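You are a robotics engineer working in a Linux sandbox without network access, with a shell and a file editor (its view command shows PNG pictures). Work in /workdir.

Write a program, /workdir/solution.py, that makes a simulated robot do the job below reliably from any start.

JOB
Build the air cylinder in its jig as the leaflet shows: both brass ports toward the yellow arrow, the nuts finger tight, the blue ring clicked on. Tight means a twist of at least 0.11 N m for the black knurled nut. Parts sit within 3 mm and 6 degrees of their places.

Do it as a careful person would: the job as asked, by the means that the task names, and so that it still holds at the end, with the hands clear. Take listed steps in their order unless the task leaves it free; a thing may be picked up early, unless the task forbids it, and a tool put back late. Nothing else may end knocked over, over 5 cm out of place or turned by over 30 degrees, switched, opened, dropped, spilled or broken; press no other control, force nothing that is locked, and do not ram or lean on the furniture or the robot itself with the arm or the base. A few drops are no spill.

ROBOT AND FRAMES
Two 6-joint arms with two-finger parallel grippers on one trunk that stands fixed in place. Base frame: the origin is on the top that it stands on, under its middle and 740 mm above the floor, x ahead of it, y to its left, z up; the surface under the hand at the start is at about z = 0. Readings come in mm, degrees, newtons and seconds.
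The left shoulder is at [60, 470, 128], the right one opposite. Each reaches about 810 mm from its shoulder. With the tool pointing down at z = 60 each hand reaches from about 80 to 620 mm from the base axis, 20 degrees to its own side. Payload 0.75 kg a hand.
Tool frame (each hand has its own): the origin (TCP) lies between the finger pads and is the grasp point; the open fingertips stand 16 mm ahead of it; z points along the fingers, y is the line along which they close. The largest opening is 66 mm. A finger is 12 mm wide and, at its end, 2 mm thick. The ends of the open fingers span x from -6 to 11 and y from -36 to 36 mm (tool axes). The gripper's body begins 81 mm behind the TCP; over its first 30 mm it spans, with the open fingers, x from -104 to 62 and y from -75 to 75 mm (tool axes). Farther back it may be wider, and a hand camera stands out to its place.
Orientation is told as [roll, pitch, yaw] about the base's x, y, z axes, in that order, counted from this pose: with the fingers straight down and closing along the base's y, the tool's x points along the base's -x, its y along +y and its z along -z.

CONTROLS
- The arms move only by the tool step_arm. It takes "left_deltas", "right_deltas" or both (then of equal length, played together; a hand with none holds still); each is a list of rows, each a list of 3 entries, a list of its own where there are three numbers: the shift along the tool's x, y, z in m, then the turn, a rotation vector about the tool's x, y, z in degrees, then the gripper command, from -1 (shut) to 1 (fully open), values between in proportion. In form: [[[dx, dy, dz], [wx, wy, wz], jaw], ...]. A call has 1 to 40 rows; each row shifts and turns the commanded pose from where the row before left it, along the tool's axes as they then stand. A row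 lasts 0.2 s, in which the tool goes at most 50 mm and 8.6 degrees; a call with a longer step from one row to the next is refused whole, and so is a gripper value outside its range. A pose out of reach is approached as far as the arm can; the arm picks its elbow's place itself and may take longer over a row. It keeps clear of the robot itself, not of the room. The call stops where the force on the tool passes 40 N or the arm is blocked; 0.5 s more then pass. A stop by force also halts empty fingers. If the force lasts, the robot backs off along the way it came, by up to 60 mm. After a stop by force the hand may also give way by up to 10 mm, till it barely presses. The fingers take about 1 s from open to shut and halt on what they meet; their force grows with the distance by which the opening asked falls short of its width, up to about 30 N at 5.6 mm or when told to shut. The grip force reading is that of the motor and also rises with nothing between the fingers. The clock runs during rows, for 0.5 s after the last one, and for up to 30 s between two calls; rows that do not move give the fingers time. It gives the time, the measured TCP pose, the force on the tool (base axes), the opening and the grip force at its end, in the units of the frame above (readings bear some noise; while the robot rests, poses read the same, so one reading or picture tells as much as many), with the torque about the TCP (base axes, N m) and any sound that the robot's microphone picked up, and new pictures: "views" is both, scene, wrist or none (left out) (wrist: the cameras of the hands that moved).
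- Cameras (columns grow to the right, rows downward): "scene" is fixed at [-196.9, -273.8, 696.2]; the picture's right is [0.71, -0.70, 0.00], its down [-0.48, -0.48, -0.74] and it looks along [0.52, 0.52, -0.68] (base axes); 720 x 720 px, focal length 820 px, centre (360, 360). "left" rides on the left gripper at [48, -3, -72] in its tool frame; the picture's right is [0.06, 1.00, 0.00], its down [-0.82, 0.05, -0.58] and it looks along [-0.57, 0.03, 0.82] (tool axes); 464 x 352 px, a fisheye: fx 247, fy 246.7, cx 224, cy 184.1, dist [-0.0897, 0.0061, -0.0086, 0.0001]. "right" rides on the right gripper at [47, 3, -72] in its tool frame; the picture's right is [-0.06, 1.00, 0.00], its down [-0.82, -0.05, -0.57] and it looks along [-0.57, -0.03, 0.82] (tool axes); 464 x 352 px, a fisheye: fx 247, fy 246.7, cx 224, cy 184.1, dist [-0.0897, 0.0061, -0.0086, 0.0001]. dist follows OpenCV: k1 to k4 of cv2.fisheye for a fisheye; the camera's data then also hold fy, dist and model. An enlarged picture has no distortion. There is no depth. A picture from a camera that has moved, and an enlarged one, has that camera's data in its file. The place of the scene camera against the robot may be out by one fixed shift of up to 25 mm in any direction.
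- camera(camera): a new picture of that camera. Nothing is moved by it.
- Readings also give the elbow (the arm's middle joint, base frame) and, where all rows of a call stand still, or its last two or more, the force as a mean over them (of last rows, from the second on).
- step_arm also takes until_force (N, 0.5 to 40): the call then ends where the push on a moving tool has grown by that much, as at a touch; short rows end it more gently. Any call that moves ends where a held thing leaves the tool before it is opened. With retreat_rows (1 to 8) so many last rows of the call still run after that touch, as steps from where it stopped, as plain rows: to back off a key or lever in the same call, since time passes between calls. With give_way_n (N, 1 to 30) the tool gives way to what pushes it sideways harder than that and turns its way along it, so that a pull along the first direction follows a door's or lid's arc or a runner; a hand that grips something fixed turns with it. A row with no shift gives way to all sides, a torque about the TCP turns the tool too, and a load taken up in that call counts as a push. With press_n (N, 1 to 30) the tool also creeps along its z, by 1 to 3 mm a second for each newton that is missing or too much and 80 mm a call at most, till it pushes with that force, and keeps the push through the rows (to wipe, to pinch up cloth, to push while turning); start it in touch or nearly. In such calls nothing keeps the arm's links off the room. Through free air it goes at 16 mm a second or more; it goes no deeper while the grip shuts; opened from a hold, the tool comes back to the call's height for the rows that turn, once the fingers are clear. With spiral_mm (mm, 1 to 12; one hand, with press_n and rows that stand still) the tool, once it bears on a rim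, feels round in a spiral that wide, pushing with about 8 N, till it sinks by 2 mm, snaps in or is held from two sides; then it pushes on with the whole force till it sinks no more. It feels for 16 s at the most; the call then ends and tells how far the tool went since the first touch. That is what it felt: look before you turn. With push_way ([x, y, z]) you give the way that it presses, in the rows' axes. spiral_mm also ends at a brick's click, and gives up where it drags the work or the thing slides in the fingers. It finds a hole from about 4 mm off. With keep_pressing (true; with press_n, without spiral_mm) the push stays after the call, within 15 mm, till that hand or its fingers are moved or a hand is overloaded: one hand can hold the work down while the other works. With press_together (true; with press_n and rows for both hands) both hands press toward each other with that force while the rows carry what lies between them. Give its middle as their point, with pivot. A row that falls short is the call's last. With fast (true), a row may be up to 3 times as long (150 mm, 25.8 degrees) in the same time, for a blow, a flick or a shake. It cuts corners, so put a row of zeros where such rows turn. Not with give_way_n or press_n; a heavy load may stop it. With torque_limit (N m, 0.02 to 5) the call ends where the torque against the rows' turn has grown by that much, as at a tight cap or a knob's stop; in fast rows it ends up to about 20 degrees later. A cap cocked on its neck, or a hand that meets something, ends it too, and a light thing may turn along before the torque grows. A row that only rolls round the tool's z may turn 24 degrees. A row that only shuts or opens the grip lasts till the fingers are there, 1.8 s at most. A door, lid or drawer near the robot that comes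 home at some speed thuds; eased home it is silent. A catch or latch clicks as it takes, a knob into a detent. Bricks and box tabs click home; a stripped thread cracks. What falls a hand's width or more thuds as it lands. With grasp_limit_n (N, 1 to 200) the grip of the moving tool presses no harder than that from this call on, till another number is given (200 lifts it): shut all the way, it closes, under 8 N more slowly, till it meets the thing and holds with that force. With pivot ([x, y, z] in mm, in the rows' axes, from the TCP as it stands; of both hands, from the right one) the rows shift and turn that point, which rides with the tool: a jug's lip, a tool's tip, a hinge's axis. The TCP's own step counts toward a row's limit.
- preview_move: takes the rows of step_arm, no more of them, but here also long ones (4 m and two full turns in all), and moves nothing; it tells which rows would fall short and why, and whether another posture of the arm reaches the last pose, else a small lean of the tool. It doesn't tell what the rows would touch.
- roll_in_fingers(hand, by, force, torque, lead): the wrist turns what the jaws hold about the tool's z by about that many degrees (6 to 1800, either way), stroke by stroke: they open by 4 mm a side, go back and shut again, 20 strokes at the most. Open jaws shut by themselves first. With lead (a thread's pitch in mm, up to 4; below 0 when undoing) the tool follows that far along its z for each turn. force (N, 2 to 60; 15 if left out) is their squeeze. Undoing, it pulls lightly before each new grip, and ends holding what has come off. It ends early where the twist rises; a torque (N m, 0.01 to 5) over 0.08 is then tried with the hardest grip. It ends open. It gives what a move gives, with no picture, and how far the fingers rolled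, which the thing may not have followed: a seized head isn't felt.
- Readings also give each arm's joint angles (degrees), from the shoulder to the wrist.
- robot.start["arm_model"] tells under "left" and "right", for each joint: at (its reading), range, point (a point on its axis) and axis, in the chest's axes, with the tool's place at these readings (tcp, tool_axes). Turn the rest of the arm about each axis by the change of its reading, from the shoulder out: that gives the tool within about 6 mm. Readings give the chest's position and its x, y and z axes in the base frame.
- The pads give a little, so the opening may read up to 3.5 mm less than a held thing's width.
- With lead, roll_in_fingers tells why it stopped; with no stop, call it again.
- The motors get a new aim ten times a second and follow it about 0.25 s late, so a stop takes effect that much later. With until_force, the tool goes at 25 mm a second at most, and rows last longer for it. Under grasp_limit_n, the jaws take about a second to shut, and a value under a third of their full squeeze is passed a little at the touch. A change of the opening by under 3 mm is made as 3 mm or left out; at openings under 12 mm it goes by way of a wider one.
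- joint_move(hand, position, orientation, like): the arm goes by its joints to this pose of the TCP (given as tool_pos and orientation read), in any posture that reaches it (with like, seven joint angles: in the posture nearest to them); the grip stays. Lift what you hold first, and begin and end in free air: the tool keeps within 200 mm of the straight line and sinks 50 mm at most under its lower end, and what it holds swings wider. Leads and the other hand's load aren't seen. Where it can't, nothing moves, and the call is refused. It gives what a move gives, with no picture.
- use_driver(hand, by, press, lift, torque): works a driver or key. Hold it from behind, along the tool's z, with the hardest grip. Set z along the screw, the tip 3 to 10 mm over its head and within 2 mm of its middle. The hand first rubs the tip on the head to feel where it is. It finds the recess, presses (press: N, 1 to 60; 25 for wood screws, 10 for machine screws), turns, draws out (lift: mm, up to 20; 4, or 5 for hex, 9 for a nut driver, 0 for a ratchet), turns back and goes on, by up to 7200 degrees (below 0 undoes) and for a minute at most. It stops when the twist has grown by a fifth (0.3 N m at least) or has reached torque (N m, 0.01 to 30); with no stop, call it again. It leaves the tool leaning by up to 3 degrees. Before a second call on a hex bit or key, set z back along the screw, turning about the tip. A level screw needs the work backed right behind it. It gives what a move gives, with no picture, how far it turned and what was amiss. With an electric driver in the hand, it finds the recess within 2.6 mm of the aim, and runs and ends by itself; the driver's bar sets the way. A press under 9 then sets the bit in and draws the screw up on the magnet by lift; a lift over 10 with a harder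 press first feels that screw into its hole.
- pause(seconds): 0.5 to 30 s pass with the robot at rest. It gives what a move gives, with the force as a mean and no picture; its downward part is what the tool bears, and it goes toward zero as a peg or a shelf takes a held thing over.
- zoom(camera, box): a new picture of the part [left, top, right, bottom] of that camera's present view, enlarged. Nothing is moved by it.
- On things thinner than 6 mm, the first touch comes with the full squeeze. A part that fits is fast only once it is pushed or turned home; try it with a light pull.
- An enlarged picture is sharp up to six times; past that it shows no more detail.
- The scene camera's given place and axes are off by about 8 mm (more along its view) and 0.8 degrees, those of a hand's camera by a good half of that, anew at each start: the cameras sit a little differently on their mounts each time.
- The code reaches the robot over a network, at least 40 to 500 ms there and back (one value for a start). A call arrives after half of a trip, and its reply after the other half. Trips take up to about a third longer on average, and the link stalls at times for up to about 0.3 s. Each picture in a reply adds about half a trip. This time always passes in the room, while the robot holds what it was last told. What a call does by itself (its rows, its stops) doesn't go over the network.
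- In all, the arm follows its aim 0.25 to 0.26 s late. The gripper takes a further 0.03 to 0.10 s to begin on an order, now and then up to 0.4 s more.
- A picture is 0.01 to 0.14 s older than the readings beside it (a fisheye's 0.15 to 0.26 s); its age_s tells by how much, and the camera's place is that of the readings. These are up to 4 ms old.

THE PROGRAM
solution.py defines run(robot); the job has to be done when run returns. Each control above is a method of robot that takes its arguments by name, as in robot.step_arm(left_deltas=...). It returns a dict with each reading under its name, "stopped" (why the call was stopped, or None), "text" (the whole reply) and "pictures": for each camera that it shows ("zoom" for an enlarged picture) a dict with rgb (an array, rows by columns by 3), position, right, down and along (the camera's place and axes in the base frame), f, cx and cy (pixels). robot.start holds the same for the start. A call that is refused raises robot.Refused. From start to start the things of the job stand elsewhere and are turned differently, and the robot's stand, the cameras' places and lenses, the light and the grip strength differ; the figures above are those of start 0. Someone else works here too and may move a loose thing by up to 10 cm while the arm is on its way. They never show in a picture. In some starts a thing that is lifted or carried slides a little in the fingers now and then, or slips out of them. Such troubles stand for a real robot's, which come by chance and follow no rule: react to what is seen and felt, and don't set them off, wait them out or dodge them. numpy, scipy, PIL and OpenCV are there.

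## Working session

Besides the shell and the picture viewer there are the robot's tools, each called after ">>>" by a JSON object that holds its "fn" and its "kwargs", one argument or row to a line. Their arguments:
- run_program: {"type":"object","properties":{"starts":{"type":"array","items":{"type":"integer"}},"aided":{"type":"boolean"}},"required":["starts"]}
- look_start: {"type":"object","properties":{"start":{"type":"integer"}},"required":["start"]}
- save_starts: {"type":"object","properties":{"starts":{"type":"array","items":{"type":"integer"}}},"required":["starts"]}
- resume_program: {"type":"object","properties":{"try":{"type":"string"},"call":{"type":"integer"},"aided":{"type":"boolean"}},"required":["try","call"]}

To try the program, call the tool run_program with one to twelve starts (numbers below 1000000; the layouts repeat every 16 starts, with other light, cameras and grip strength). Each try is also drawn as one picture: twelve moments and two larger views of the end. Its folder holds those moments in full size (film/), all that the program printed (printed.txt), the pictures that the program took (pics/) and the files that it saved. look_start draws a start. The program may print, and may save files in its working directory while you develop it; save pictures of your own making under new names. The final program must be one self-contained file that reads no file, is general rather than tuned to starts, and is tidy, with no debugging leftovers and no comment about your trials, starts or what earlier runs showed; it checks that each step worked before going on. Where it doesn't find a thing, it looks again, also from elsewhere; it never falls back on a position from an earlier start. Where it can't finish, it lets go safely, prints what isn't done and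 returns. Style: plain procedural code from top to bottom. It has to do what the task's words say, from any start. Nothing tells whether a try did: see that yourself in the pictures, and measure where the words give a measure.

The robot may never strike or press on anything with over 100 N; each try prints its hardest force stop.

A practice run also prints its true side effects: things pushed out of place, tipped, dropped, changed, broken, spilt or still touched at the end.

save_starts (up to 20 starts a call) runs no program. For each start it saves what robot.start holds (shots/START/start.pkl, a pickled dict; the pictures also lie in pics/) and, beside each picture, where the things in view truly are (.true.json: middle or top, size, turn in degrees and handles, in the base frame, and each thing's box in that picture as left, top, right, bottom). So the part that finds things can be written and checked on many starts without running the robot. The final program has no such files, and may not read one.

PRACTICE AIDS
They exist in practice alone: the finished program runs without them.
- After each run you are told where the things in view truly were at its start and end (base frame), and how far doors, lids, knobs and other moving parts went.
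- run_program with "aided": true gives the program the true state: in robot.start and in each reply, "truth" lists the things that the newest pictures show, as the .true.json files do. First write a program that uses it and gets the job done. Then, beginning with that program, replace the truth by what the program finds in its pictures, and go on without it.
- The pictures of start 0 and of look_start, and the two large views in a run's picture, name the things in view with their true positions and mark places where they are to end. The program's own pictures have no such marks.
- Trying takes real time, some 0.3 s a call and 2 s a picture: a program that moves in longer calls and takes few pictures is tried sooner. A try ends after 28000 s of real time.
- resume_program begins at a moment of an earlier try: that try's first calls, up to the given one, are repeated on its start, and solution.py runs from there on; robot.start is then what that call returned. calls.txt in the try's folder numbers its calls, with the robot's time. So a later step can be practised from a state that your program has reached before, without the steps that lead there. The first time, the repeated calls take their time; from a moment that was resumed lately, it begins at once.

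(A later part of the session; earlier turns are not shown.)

```bash
cd /workdir; for s in 0 1 3 5 6 7 8 9 10 11 12 13; do echo "== $s"; grep -E "held (end cap 0|barrel 24|piston 29|front cap 83|ring 116|nut 118)|fitted|TROUBLE|END" runs/023_start$s/log.txt | cut -c1-130 | head -${N:-9}; done | head -130
```

```text
== 0
[217]   held end cap 0 [ 0.68 -0.57  0.37] [-0.   0.1 -0.1] Fz -2.7
[225]   fitted end cap 48 0.87 [ 0.58 -0.48  0.28] [-0.2  0.2 -0. ] (252, 35, 70, -90, 0)
[304]   held barrel 24.0 [ 0.   -0.46  0.  ] [ 0.1 -0.1  0.1] Fz 0.9
[311]   fitted barrel 56 0.7 [ 0.1  -0.4   0.06] [ 0.1 -0.   0. ] (254, 34, 66, -84, 0)
[401]   held piston 29.0 [ 1.2  -1.32  0.27] [-0.2 -0.3  0.1] Fz 0.3
[408]   fitted piston 64 0.48 [ 0.49 -0.62  0.07] [ 0.1 -0.1  0. ] (254, 34, 101, 103, 0)
[482]   held front cap 83.0 [-0.31  0.26  0.15] [ 0.5 -0.1  0.2] Fz -1.5
[489]   fitted front cap 71 0.91 [-0.43 -0.39 -0.78] [0.2 0.7 0. ] (251, 35, 109, -90, 0)
[554]   held nut 118.0 [-0.32 -0.68  0.03] [-0.   0.   0.2] Fz -0.3
== 1
[253]   held end cap 0 [-0.16  0.25  4.12] [-0.3  1.4  0.4] Fz -3.1
[260]   held end cap 0 [0.01 0.08 1.91] [ 0.1 -0.3  0.5] Fz -4.7
[268]   fitted end cap 52 0.86 [-0.01  0.21  0.57] [ 0.1 -0.1  0.3] (251, -15, 70, -90, 0)
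[337]   held barrel 24.0 [-0.25  0.39 -0.21] [-0.2  0.  -0.1] Fz -1.7
[344]   fitted barrel 59 0.71 [0.22 0.05 0.05] [0.2 0.3 0. ] (253, -15, 66, -33, 0)
[423]   held piston 29.0 [0.52 1.01 0.62] [-0.1  0.3 -0.3] Fz -0.9
[430]   fitted piston 66 0.71 [-0.27  0.93  2.35] [-0.1  0.3 -0. ] (253, -13, 101, -32, 0)
[504]   held front cap 83.0 [ 0.13  0.31 -0.3 ] [0.7 0.4 0.1] Fz 3.2
[511]   fitted front cap 75 0.96 [ 0.26  0.29 -0.25] [-0.4 -0.2  0.2] (252, -14, 109, -89, 0)
== 3
== 5
[166] TROUBLE pick nut | the nut is not where it was | call 68
[230]   held end cap 0 [ 1.61 -2.08  6.82] [-0.7 -0.3 -0.1] Fz -0.3
[237]   held end cap 0 [ 1.36 -1.47  6.47] [-0.6 -0.4  0.3] Fz 4.1
[245]   held end cap 0 [ 1.1  -0.96  6.28] [-0.3 -0.6  0.2] Fz 3.8
[245] TROUBLE insert end cap | the end cap is caught on its way down | call 102
[328]   held end cap 0 [ 0.97 -7.36  6.71] [-2.1 -0.2  0. ] Fz 0.7
[336]   held end cap 0 [ 0.79 -7.43  6.58] [-2.6 -0.5  0.3] Fz 3.2
[343]   held end cap 0 [ 1.39 -8.67  6.82] [-2.1 -0.6  0.3] Fz 6.2
[343] TROUBLE insert end cap | the end cap is caught on its way down | call 143
== 6
[211]   held end cap 0 [ 0.53 -0.52  0.75] [-0.  -0.  -0.1] Fz -1.6
[218]   fitted end cap 46 0.86 [ 0.48 -0.49  0.36] [-0.  -0.2  0. ] (252, 35, 70, -90, 0)
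[286]   held barrel 24.0 [-0.22 -0.97 -1.23] [-0.6 -0.   0.1] Fz -1.3
[293]   fitted barrel 53 0.69 [-0.31 -0.26  0.06] [-0.2  0.4 -0. ] (253, 34, 66, -118, 0)
[363]   held piston 29.0 [ 1.29 -0.06  0.96] [-0.1 -0.2 -0. ] Fz -3.2
[369]   fitted piston 61 0.81 [ 1.02 -0.02  1.56] [-0.3 -0.2  0. ] (254, 35, 101, -168, 0)
[441]   held front cap 83.0 [ 0.44 -0.49  0.08] [-0.5 -0.1 -0.1] Fz 4.3
[447]   fitted front cap 69 0.91 [ 0.43 -0.08 -0.22] [-0.  -0.7 -0. ] (252, 34, 109, -90, 0)
[463] TROUBLE pick nut | the nut is not where it was | call 198
== 7
[167] TROUBLE pick nut | the nut is not where it was | call 71
[196] TROUBLE pick nut | the nut is not where it was | call 86
[230] TROUBLE pick nut | the nut is not where it was | call 104
[265] TROUBLE pick nut | the nut is not where it was | call 122
[300] TROUBLE pick nut | the nut is not where it was | call 140
[330] TROUBLE pick nut | the nut is not where it was | call 155
[367] TROUBLE pick nut | the nut is not where it was | call 174
[381] END ['end cap', 'barrel', 'piston', 'front cap', 'nut', 'nut', 'nut', 'nut', 'ring'] cpu 105
== 8
[258]   held end cap 0 [ 0.92 -1.    5.61] [-0.4 -0.3  0.1] Fz 7.0
[266]   held end cap 0 [ 0.81 -0.64  5.32] [-0.2 -0.3  0.1] Fz 6.6
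[274]   held end cap 0 [ 0.71 -0.58  0.12] [-0.1  0.1 -0. ] Fz 5.5
[284]   fitted end cap 48 0.92 [ 0.59 -0.53  0.15] [-0.   0.2 -0. ] (252, 35, 70, -90, 0)
[373]   held barrel 24.0 [ 0.32 -0.5   0.12] [ 0.6 -0.1  0. ] Fz 2.2
[381]   fitted barrel 57 0.79 [ 0.22 -0.21  0.07] [ 0.2 -0.2  0. ] (254, 34, 66, 130, 0)
[475]   held piston 29.0 [ 0.47 -3.99  1.16] [-0.6 -0.   0.2] Fz -1.1
[483]   fitted piston 64 0.77 [ 0.02 -1.18  0.91] [-0.3  0.1 -0. ] (254, 33, 101, -148, 0)
[577]   held front cap 83.0 [0.6  0.08 1.75] [ 0.2 -0.3 -0.2] Fz -2.2
== 9
[236]   held end cap 0 [ 1.65 -1.91  6.84] [-0.7 -0.6 -0. ] Fz 6.1
[244]   held end cap 0 [ 1.46 -1.53  6.46] [-0.7 -0.5  0.1] Fz 9.1
[251]   held end cap 0 [ 1.24 -0.99  6.  ] [-0.6 -0.7  0.3] Fz 10.4
[251] TROUBLE insert end cap | the end cap is caught on its way down | call 107
[338]   held end cap 0 [ 0.72 -0.92  5.81] [-0.6 -0.3 -0. ] Fz 6.4
[345]   held end cap 0 [ 0.59 -0.63  5.6 ] [-0.5 -0.3  0.1] Fz 5.0
[352]   held end cap 0 [ 0.65 -0.45  0.58] [ 0.1 -0.1  0.3] Fz 0.3
[359]   fitted end cap 61 0.91 [ 0.5  -0.45  0.68] [-0.  -0.   0.3] (252, 35, 70, -90, 0)
[420]   held barrel 24.0 [-0.01 -1.06 -0.88] [-0.1 -0.  -0.3] Fz -1.5
== 10
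[183] TROUBLE insert end cap | the left hand has no free way | call 73
[294]   held end cap 0 [-0.14 -0.49  0.6 ] [-0.1 -0.1  0. ] Fz -3.6
[302]   fitted end cap 49 0.87 [0.42 0.02 0.38] [-0.1 -0.4 -0. ] (202, 35, 70, -90, 0)
[376]   held barrel 24.0 [-0.27  0.14  0.16] [ 0.3 -0.1 -0. ] Fz -0.3
[384]   fitted barrel 56 0.66 [-0.06 -0.47  0.01] [ 0.  0. -0.] (203, 35, 66, -38, 0)
[451]   held piston 29.0 [ 0.78 -1.43  0.69] [-0.4  0.2 -0. ] Fz -3.5
[458]   fitted piston 63 0.87 [ 0.66 -1.06  1.75] [-0.4  0.2  0. ] (204, 34, 101, 0, 0)
[527]   held front cap 83.0 [ 0.55  0.02 -0.09] [ 0.5  0.1 -0.2] Fz 7.0
[535]   fitted front cap 71 0.89 [ 0.63 -0.07 -0.2 ] [-0.3 -0.3 -0.2] (203, 35, 109, -90, 0)
== 11
[209]   held end cap 0 [0.23 0.45 0.61] [ 0.1 -0.1 -0.1] Fz -2.3
[217]   fitted end cap 47 0.91 [0.05 0.16 0.79] [-0.1 -0.1 -0.1] (251, 35, 70, -90, 0)
[277]   held barrel 24.0 [ 0.11 -0.53 -1.36] [-0.7  0.   0. ] Fz 0.7
[284]   fitted barrel 54 0.71 [-0.09 -0.22 -0.07] [ 0.4  0.1 -0. ] (253, 35, 66, 17, 0)
[357]   held piston 29.0 [ 0.69 -1.31  0.67] [-0.1 -0.2 -0.1] Fz 3.3
[364]   fitted piston 61 0.8 [ 0.39 -0.95  1.54] [-0.2 -0.3 -0. ] (254, 34, 101, -81, 0)
[437]   held front cap 83.0 [0.62 0.59 0.89] [ 0.4 -0.3 -0. ] Fz -1.0
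[444]   fitted front cap 68 0.85 [ 0.32  0.29 -0.94] [-0.1  0.7  0.1] (252, 35, 109, -91, 0)
[467] TROUBLE pick nut | the nut is not where it was | call 184
== 12
[189] TROUBLE insert end cap | the left hand was stopped in row 12 (left hand): the held thing left the tool; the commanded pose i
[272]   held end cap 0 [ 0.48 -0.55  0.69] [-0.1 -0.2 -0.1] Fz 3.8
[279]   fitted end cap 55 0.9 [ 0.55 -0.52  0.69] [-0.1 -0.1 -0. ] (252, 35, 70, -90, 0)
[333]   held barrel 24.0 [ 0.13 -0.49  0.05] [ 0.5 -0.   0.1] Fz 0.7
[340]   fitted barrel 63 0.8 [ 0.21 -0.44  0.08] [ 0.1 -0.2  0. ] (254, 34, 66, 85, 0)
[399]   held piston 29.0 [ 0.18 -0.26  0.4 ] [ 0.2 -0.2 -0.4] Fz -1.7
[406]   fitted piston 70 0.87 [ 0.37 -0.71  0.98] [-0.1  0.   0. ] (254, 34, 101, 102, 0)
[455] TROUBLE insert front cap | the left hand was stopped in row 7 (left hand): the held thing left the tool; the commanded pose 
[542]   held front cap 83.0 [ 0.43 -0.47 -0.04] [-0.2 -0.  -0. ] Fz 2.7
== 13
[236]   held end cap 0 [ 0.45 -0.55  1.03] [-1.5 -0.   0.1] Fz -4.0
[244]   fitted end cap 47 0.83 [0.21 0.38 0.42] [-0.  -0.3 -0.1] (252, 35, 70, -90, 0)
[321]   held barrel 24.0 [ 0.17 -0.64 -0.39] [-0.7 -0.2 -0.3] Fz -1.1
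[328]   fitted barrel 54 0.64 [ 0.   -0.38  0.67] [-0.   0.2 -0. ] (253, 34, 66, 144, 0)
[401]   held piston 29.0 [ 0.83 -0.75  0.29] [-0.2 -0.2  0.1] Fz -0.2
[409]   fitted piston 61 0.88 [ 0.73 -0.65  0.83] [-0.2  0.1 -0. ] (254, 34, 101, 49, 0)
[480] TROUBLE insert front cap | the work cannot be made out | call 183
[578]   held front cap 83.0 [ 0.34 -0.39  0.03] [-0.7 -0.2  0.5] Fz -1.6
[586]   fitted front cap 75 0.96 [ 0.15  0.18 -0.24] [-0.3 -0.2  0.2] (252, 35, 109, -89, 0)
```

```bash
cd /workdir; grep -E "held nut 118|fitted nut|TROUBLE|END|stroke|SNAP|press|fitted ring" runs/023_start8/log.txt | cut -c1-140 | head -90; grep -c . runs/023_start*/log.txt; tail -qn1 runs/023_start*/printed.txt
```

```text
[149] SNAP survey call 64
[149] SNAP clear_jig4 call 64
[149] SNAP clear_jig5 call 64
[149] SNAP clear_jig6 call 64
[149] SNAP clear_jig7 call 64
[149] SNAP clear_jig8 call 64
[284] SNAP fit_part0 call 98
[381] SNAP fit_part1 call 135
[483] SNAP fit_part2 call 171
[586] SNAP fit_part3 call 206
[625]    call left {} F [2.4, -1.7, -3.1] gap 14.4 [142.2 323.1 149.5] left joints allow a turn about the tool's z of: [170.0, -170.0] | the
[625] TROUBLE insert nut | the left hand was stopped in row 11 (left hand): the arm was blocked (upper arm on something outside); the comman
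[707]   held nut 118.0 [ 0.46 -1.24 -1.24] [-0.2 -0.1 -0.2] Fz -1.5
[720]   fitted nut 81 0.77 [-0.22 -0.08  6.98] [ 0.  -0.1 -0. ] (275, 13, 136, -9, 0)
[763]   fitted nut 82 0.79 [ 0.01 -0.16  3.37] [ 0.1 -0.   0. ] (276, 13, 135, -163, 0)
[795]   fitted nut 83 0.83 [0.06 0.11 2.  ] [-0.1  0.   0. ] (276, 13, 133, -19, 0)
[828]   fitted nut 84 0.85 [0.06 0.21 0.41] [-0.1  0.   0. ] (276, 13, 132, 176, 0)
[833] SNAP fit_part4 call 274
[884]   held nut 118.0 [ 0.22 -0.05 -1.92] [-0.3 -0.3  0.3] Fz -2.9
[896]   fitted nut 90 0.78 [-0.07  0.04  3.72] [-0.  -0.1 -0. ] (231, 58, 136, -151, 0)
[932]   fitted nut 91 0.85 [0.11 0.35 4.06] [-0.1  0.1  0. ] (231, 58, 134, 18, 0)
[969]   fitted nut 92 0.78 [0.1  0.35 2.91] [-0.1  0.   0. ] (232, 58, 133, -169, 0)
[1000]   fitted nut 93 0.81 [0.07 0.37 1.04] [-0.2  0.   0. ] (232, 58, 131, -5, 0)
[1024]   fitted nut 94 0.7 [ 0.08  0.34 -0.29] [-0.2  0.  -0. ] (232, 58, 130, -41, 0)
[1029] SNAP fit_part5 call 317
[1100]   held nut 118.0 [ 0.47  1.3  -1.32] [-0.2  0.4 -0.2] Fz 0.9
[1113]   fitted nut 101 0.79 [0.05 0.26 4.59] [-0.  0. -0.] (231, 13, 136, 120, 0)
[1159]   fitted nut 102 0.82 [-0.15  0.21  3.98] [-0.1 -0.1 -0. ] (230, 13, 134, -43, 0)
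[1191]   fitted nut 103 0.93 [0.08 0.13 2.52] [-0.  0.  0.] (231, 14, 133, 152, 0)
[1222]   fitted nut 104 0.91 [-0.04  0.11  0.79] [-0.  -0.1 -0. ] (230, 14, 131, -93, 0)
[1241]   fitted nut 105 0.86 [-0.08  0.06 -0.17] [-0.1 -0.   0. ] (231, 14, 130, -11, 0)
[1246] SNAP fit_part6 call 368
[1313]   held nut 118.0 [-2.19  0.13 -0.11] [-0.2  0.1 -0.7] Fz -1.7
[1325]   fitted nut 112 0.84 [-0.12  0.24  5.37] [-0.1 -0.  -0. ] (276, 57, 136, 176, 0)
[1364]   fitted nut 113 0.91 [-0.25  0.07  2.34] [-0.  -0.2  0. ] (276, 57, 134, -27, 0)
[1395]   fitted nut 114 0.88 [-0.19  0.06  0.59] [-0.  -0.1 -0. ] (276, 57, 133, 132, 0)
[1412]   fitted nut 115 0.95 [-0.15  0.06  0.13] [-0.  -0.1 -0. ] (276, 57, 132, -103, 0)
[1418] SNAP fit_part7 call 412
[1424]   fitted nut 116 0.83 [ 0.01 -0.04  0.3 ] [ 0. -0.  0.] (275, 13, 132, 175, 0)
[1444]    stroke 23 [0.06, 0.07, 0.05, 0.05, 0.08, 0.04] gap 23.2 grip 0.1
[1446]   fitted nut 117 0.84 [ 0.05 -0.05  0.31] [0. 0. 0.] (275, 13, 132, 175, 0)
[1460]    stroke 0 [0.08, 0.08, 0.07, 0.08, 0.09, 0.05] gap 14.4 grip 33.1
[1462]   fitted nut 118 0.78 [ 0.06 -0.03  0.07] [0. 0. 0.] (276, 13, 131, 128, 0)
[1485]    stroke 0 [0.1, 0.07, 0.07, 0.07, 0.08, 0.08] gap 14.8 grip 33.2
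[1487]   fitted nut 119 0.81 [ 0.02 -0.03 -0.02] [-0.  0.  0.] (276, 13, 131, 79, 0)
[1507]    stroke 0 [0.1, 0.08, 0.08, 0.1, 0.07, 0.07] gap 14.8 grip 32.9
[1508]   fitted nut 120 0.76 [ 0.05 -0.01 -0.22] [-0.  0.  0.] (275, 14, 131, 32, 0)
[1526]    stroke 0 [0.05, 0.09, 0.05, 0.08, 0.08, 0.08] gap 14.8 grip 33.1
[1528]   fitted nut 121 0.77 [ 0.02 -0.03 -0.37] [-0.  0.  0.] (276, 14, 131, -13, 0)
[1543]    stroke 0 [0.05, 0.07, 0.04, 0.07, 0.07, 0.09] gap 14.8 grip 32.9
[1545]   fitted nut 122 0.78 [ 0.   -0.03 -0.58] [ 0.  0. -0.] (276, 13, 131, -59, 0)
[1563]    stroke 0 [0.1, 0.07, 0.08, 0.06, 0.08, 0.11] gap 14.8 grip 32.8
[1564]   fitted nut 123 0.86 [ 0.01 -0.04 -0.68] [0. 0. 0.] (275, 13, 131, -106, 0)
[1582]    stroke 0 [0.08, 0.03, 0.07, 0.06, 0.04, 0.08] gap 14.8 grip 33.5
[1583]   fitted nut 124 0.84 [ 0.01 -0.04 -0.78] [-0.  0.  0.] (276, 14, 131, -152, 0)
[1598]    stroke 0 [0.07, 0.04, 0.07, 0.07, 0.08, 0.04] gap 14.8 grip 32.8
[1600]   fitted nut 125 0.86 [-0.01 -0.07 -0.97] [ 0.  0. -0.] (276, 13, 130, 161, 0)
[1620]    stroke 0 [0.05, 0.05, 0.08, 0.04, 0.11, 0.03] gap 14.8 grip 33.2
[1622]   fitted nut 126 0.83 [ 0.03 -0.04 -1.12] [-0.  0. -0.] (275, 14, 130, 113, 0)
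[1640]    stroke 0 [0.05, 0.05, 0.07, 0.01, 0.06, 0.04] gap 14.8 grip 32.7
[1642]   fitted nut 127 0.83 [ 0.   -0.03 -1.17] [-0.  0.  0.] (276, 13, 130, 65, 0)
[1662]    stroke 0 [0.09, 0.05, 0.06, 0.06, 0.07, 0.09] gap 14.8 grip 33.3
[1664]   fitted nut 128 0.78 [-0.02 -0.04 -1.3 ] [ 0.  0. -0.] (275, 14, 130, 17, 0)
[1681]    stroke 0 [0.06, 0.03, 0.05, 0.1, 0.11, 0.13] gap 14.8 grip 32.8
[1682]   fitted nut 129 0.74 [-0.03 -0.06 -1.44] [ 0.  0. -0.] (275, 13, 130, -31, 0)
[1700]    stroke 0 [0.13, 0.19, 0.24, 0.17, 0.12, 0.16] gap 14.4 grip 32.8
[1702]   fitted nut 130 0.81 [-0.02 -0.07 -1.46] [0. 0. 0.] (274, 12, 130, -52, 0)
[1719]    stroke 0 [0.16, 0.15, 0.25, 0.14, 0.11, 0.17] gap 14.4 grip 32.8
[1721]   fitted nut 131 0.84 [-0.   -0.05 -1.54] [ 0.  0. -0.] (274, 12, 130, -54, 0)
[1744]    stroke 0 [0.17, 0.16, 0.2, 0.19, 0.11, 0.2] gap 14.8 grip 33.7
[1745]   fitted nut 132 0.81 [-0.01 -0.05 -1.67] [0. 0. 0.] (274, 12, 130, -55, 0)
[1760]    stroke 0 [0.17, 0.17, 0.25, 0.18, 0.09, 0.16] gap 14.8 grip 32.8
[1766] SNAP fasten4 call 606
[1772]   fitted nut 133 0.9 [-0.03 -0.01 -1.85] [-0.  -0.1  0. ] (232, 58, 130, -41, 0)
[1789]    stroke 23 [0.03, 0.01, 0.07, 0.03, 0.04, 0.04] gap 22.8 grip 0.0
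[1791]   fitted nut 134 0.94 [-0.16 -0.07 -1.35] [ 0.  -0.1 -0. ] (232, 58, 130, -41, 0)
[1808]    stroke 0 [0.06, 0.11, 0.13, 0.16, 0.15, 0.18] gap 14.8 grip 32.8
[1810]   fitted nut 135 0.9 [-0.13 -0.12 -1.32] [ 0.  -0.1  0. ] (232, 58, 130, -84, 0)
[1827]    stroke 0 [0.17, 0.16, 0.23, 0.13, 0.14, 0.16] gap 14.4 grip 32.6
[1829]   fitted nut 136 0.83 [-0.17 -0.15 -1.24] [ 0.  -0.1  0. ] (232, 58, 130, -97, 0)
[1852]    stroke 0 [0.15, 0.18, 0.16, 0.21, 0.11, 0.21] gap 14.4 grip 32.6
[1853]   fitted nut 137 0.89 [-0.12 -0.11 -1.38] [ 0.  -0.1  0. ] (232, 58, 130, -99, 0)
[1868]    stroke 0 [0.15, 0.14, 0.2, 0.18, 0.11, 0.16] gap 14.8 grip 33.2
[1873] SNAP fasten5 call 665
[1886]   fitted nut 138 0.89 [-0.14  0.23 -0.85] [-0.1 -0.1 -0. ] (230, 14, 130, -12, 0)
[1914]    stroke 23 [0.01, 0.03, 0.06, 0.06, 0.06, 0.05] gap 23.2 grip 0.2
[1916]   fitted nut 139 0.94 [-0.02  0.21 -1.89] [-0.1 -0.1 -0. ] (230, 14, 130, -12, 0)
[1938]    stroke 0 [0.09, 0.08, 0.04, 0.05, 0.06, 0.08] gap 14.8 grip 32.8
[1940]   fitted nut 140 0.89 [-0.02  0.17 -2.11] [-0.1 -0.1  0. ] (230, 14, 130, -58, 0)
[1957]    stroke 0 [0.07, 0.02, 0.06, 0.1, 0.07, 0.04] gap 14.8 grip 33.3
runs/023_start0/log.txt:331
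runs/023_start1/log.txt:441
runs/023_start10/log.txt:302
runs/023_start11/log.txt:293
runs/023_start12/log.txt:371
runs/023_start13/log.txt:312
runs/023_start3/log.txt:16
runs/023_start5/log.txt:215
runs/023_start6/log.txt:296
runs/023_start7/log.txt:182
runs/023_start8/log.txt:702
runs/023_start9/log.txt:343
Not done: nut, nut, nut, nut, ring.
Not done: nut, nut, nut, nut, ring.
Not done: nut, nut, nut, nut, ring.
Not done: nut, nut, nut, nut, ring.
Not done: nut, nut, nut, nut, ring.
Not done: nut, nut, nut, nut, ring.
CRASH
Not done: end cap, barrel, piston, front cap, nut, nut, nut, nut, ring.
Not done: nut, nut, nut, nut, ring.
Not done: end cap, barrel, piston, front cap, nut, nut, nut, nut, ring.
The cylinder is built.
Not done: nut, nut, nut, nut, ring.
```

```bash
cd /workdir; grep -E " press |fitted ring|held ring" runs/023_start8/log.txt | cut -c1-140 | head -40; grep -E "held|fitted|TROUBLE|in hand" runs/023_start1/log.txt | sed -n '/nut/,$p' | cut -c1-150 | head -70
```

```text
[625]    call left {} F [2.4, -1.7, -3.1] gap 14.4 [142.2 323.1 149.5] left joints allow a turn about the tool's z of: [170.0, -170.0] | the
[2632]   held ring 162.0 [-4.38  1.36 -5.89] [-2.3  0.3  2.3] Fz -2.5
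[2650]   held ring 162.0 [ 0.74  0.32 -0.73] [ 0.2 -0.2 -0. ] Fz 1.6
[2654]   held ring 156.0 [ 0.57 -0.39 -1.23] [-0.1 -0.2 -0. ] Fz -1.5
[2659]   held ring 136.0 [ 0.54  0.03 -2.18] [-0.1  0.1  0.2] Fz 0.4
[2664]   held ring 116.0 [ 0.57 -0.92  0.25] [ 0.2 -0.  -0.2] Fz 1.3
[2673]   fitted ring 175 0.68 [ 0.23 -0.03  0.3 ] [-0.   0.1 -0. ] (254, 35, 131, 66, 0)
[2680]   fitted ring 176 0.82 [ 0.19 -0.11  1.1 ] [0. 0. 0.] (254, 35, 131, 66, 0)
[2699]   fitted ring 177 0.67 [ 0.2  -0.    0.22] [-0.   0.1 -0. ] (254, 35, 131, 66, 0)
[2717]    press 3.5 [ 0.9  2.2 -3.1]
[2719]    press 6.5 [ 0.9  2.1 -3.1]
[2720]    press 10.2 [ 1.   2.2 -3.1]
[2722]    press 10.6 [ 1.   2.4 -3.1]
[2723]    press 13.5 [ 1.1  2.3 -3.1]
[2725]    press 15.0 [ 1.   2.3 -3.1]
[2726]    press 17.2 [ 1.3  2.4 -3.2]
[2728]    press 18.4 [ 0.9  2.  -3.7]
[2729]    press 20.4 [ 1.1  2.5 -3.5]
[2731]    press 24.4 [ 1.1  2.1 -3.6]
[2732]    press 27.5 [ 1.1  2.  -3.4]
[2739]   fitted ring 178 0.86 [ 0.39 -0.06  0.92] [ 0.   0.1 -0. ] (254, 35, 130, 66, 0)
[2743]   fitted ring 179 0.84 [ 0.38 -0.04  0.46] [ 0.   0.1 -0. ] (254, 35, 130, 66, 0)
[2755]    press 0.9 [ 0.5  1.1 -3.6]
[2757]    press 5.1 [ 0.5  0.8 -4.4]
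[2758]    press 6.2 [ 0.6  0.8 -4.4]
[2760]    press 8.2 [ 0.5  0.7 -4.4]
[2761]    press 10.2 [ 0.5  0.6 -4.4]
[2763]    press 10.7 [ 0.6  0.4 -4.3]
[2764]    press 13.7 [ 0.6  0.4 -4.3]
[2766]    press 15.3 [ 0.7  0.4 -4.2]
[2767]    press 18.7 [ 0.8  1.1 -3.9]
[2769]    press 21.6 [ 1.5  0.7 -3.9]
[2770]    press 24.9 [ 0.6  0.4 -3.9]
[2772]    press 28.2 [ 0.7  0.7 -3.7]
[2773]    press 31.4 [ 0.9  1.4 -3.6]
[2779]   fitted ring 180 0.88 [ 0.41 -0.05  0.58] [ 0.   0.1 -0. ] (254, 35, 130, 67, 0)
[2784]   fitted ring 181 0.88 [ 0.4  -0.06  0.76] [ 0.   0.1 -0. ] (254, 35, 130, 67, 0)
[2793]    press 1.0 [ 0.3  0.6 -2.2]
[2795]    press 5.7 [ 0.9  0.4 -4.5]
[2796]    press 7.6 [ 1.   0.5 -4.4]
[536] picked nut gap 14.8 in hand [0.4 0.  0.4] grip 25.6
[549]    in hand nut 78 0.89 0.77 [-0.55  0.03  0.79] [ 0.1 -0.6 -0. ] gap 14.8
[549]   held nut 130.0 [0.2  1.18 1.71] [ 0.3 -0.8 -0.2] Fz 0.2
[552]    in hand nut 79 0.84 0.73 [ 0.1  -0.01 -0.15] [-0.   0.1 -0. ] gap 14.8
[552]   held nut 124.0 [ 0.48  1.35 -2.86] [ 0.8 -0.2 -0.1] Fz 0.0
[573]    in hand nut 80 0.86 0.8 [-0.07 -0.01  1.5 ] [-0. -0.  0.] gap 14.8
[573]   held nut 118.0 [ 0.25 -1.09 -0.93] [-0.3 -0.2  0.3] Fz 2.8
[584]   fitted nut 81 0.87 [-0.22 -0.15  5.92] [-0.  -0.1  0. ] (231, 8, 136, -53, 0)
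[616]   fitted nut 82 0.85 [ 0.11 -0.17  3.72] [0. 0. 0.] (231, 8, 134, 100, 0)
[646]   fitted nut 83 0.95 [ 0.11 -0.01  2.46] [0. 0. 0.] (232, 8, 133, -95, 0)
[674]   fitted nut 84 0.89 [0.06 0.01 0.94] [-0. -0.  0.] (232, 8, 131, 64, 0)
[692]   fitted nut 85 0.91 [ 0.03  0.12 -0.05] [-0.  0.  0.] (232, 8, 130, 76, 0)
[716] picked nut gap 14.8 in hand [ 0.7  0.  -0.5] grip 26.0
[730]    in hand nut 88 0.71 0.81 [-0.43  0.06  1.99] [-0.1  2.9 -0. ] gap 14.8
[730]   held nut 130.0 [-1.17  0.73  1.65] [ 1.8 -2.5  1.1] Fz 1.1
[738]    in hand nut 89 0.83 0.81 [ 0.11  0.03 -0.19] [-0.  -0.1  0. ] gap 14.8
[738]   held nut 130.0 [-0.08 -0.54 -0.09] [-0.3  0.1  0.3] Fz 1.3
[742]    in hand nut 90 0.84 0.81 [-0.06 -0.02  0.27] [-0.   0.3 -0. ] gap 14.8
[742]   held nut 124.0 [ 0.36 -1.43  0.36] [-0.1 -0.6  0.1] Fz 0.3
[753]    in hand nut 91 0.65 0.73 [ 0.54  0.04 -0.57] [-0.   3.1 -0. ] gap 14.8
[753]   held nut 118.0 [-0.15 -0.43 -1.97] [ 1.6 -2.4 -0.5] Fz 0.6
[764]   fitted nut 92 0.26 [-0.    0.05 -0.81] [-0.  0. -0.] (232, 8, 130, 76, 0)
[764] TROUBLE check nut | the nut is not in its place | call 288
[822] picked nut gap 14.8 in hand [ 0.1  0.  -1.4] grip 26.6
[834]    in hand nut 101 0.88 0.94 [-0.51 -0.04  0.58] [ 0.1  2.  -0. ] gap 14.8
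[834]   held nut 130.0 [ 0.86 -0.6   5.7 ] [-1.6  1.3  1.5] Fz 0.4
[840]    in hand nut 102 0.83 0.83 [ 0.03 -0.03  0.06] [-0.   0.1 -0. ] gap 14.8
[840]   held nut 124.0 [-1.    1.36 -0.54] [-0.  -0.1  0.4] Fz 0.3
[851]    in hand nut 103 0.82 0.86 [ 2.21  0.17 -1.86] [-0.1  4.3 -0. ] gap 14.8
[851]   held nut 118.0 [-1.58 -1.26 -1.21] [-2.8  3.1 -0. ] Fz -1.6
[862]   fitted nut 104 0.49 [-0.03  0.09  0.1 ] [-0.1 -0.  -0. ] (250, -38, 130, -95, 90)
[895] picked nut gap 14.8 in hand [-0.7  0.   0.6] grip 26.5
[911]    in hand nut 107 0.79 0.79 [-0.69  0.03  0.48] [ 0.1  0.5 -0. ] gap 14.8
[911]   held nut 130.0 [-4.76 -2.44  5.76] [ 0.6 -0.3  0.4] Fz -0.7
[919]    in hand nut 108 0.7 0.7 [-0.05  0.12  0.61] [-0.   1.8 -0. ] gap 14.8
[919]   held nut 130.0 [ 1.02  0.5  -2.31] [ 1.2 -1.4 -0.1] Fz -1.7
[925]    in hand nut 109 0.76 0.82 [ 0.12  0.09 -0.12] [-0.   0.4 -0. ] gap 14.8
[925]   held nut 124.0 [0.95 0.52 0.01] [ 0.3 -0.4  0.2] Fz -2.2
[933]    in hand nut 110 0.73 0.7 [ 0.6  -0.04 -0.46] [ 0.3  2.6 -0. ] gap 14.8
[933]   held nut 118.0 [-0.96 -0.59 -1.61] [ 1.8 -1.9  0.2] Fz 2.5
[944]   fitted nut 111 0.24 [ 0.01 -0.   -1.53] [-0. -0.  0.] (230, 6, 130, 87, 0)
[944] TROUBLE check nut | the nut is not in its place | call 361
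[1001] picked nut gap 15.5 in hand [1.8 0.  7.4] grip 26.0
[1011]    in hand nut 120 0.7 0.59 [ 0.28  0.07 -0.08] [-0.2  2.2  0. ] gap 15.5
[1011]   held nut 130.0 [ -0.97  -3.12 -15.92] [-3.6 -0.6 -1.3] Fz 3.7
[1022]    in hand nut 121 0.61 0.56 [ 0.48  0.02 -0.22] [-0.   1.5  0. ] gap 15.5
[1022]   held nut 130.0 [ 0.15 -0.13  0.64] [-0.7 -1.2 -0.1] Fz 0.0
[1026]    in hand nut 122 0.55 0.5 [0.12 0.   1.16] [-0.   2.1  0. ] gap 15.5
[1026]   held nut 124.0 [-0.45 -0.8   0.17] [-1.5 -1.4 -0.2] Fz -1.8
[1044]    in hand nut 123 0.55 0.5 [ 0.01 -0.02  0.48] [-0.1  1.1  0. ] gap 15.5
[1044]   held nut 118.0 [ 1.66 -0.   -1.28] [-0.4 -0.9 -0.5] Fz 3.3
[1055]   fitted nut 124 0.2 [ 0.   -0.   -0.58] [-0. -0. -0.] (251, -40, 130, -53, 0)
[1055] TROUBLE check nut | the nut is not in its place | call 411
[1101] TROUBLE search nut | the nut is nowhere to be seen | call 449
[1158] TROUBLE search nut | the nut is nowhere to be seen | call 488
[1213] TROUBLE search nut | the nut is nowhere to be seen | call 527
[1270] TROUBLE search nut | the nut is nowhere to be seen | call 566
[1325] TROUBLE search nut | the nut is nowhere to be seen | call 605
```

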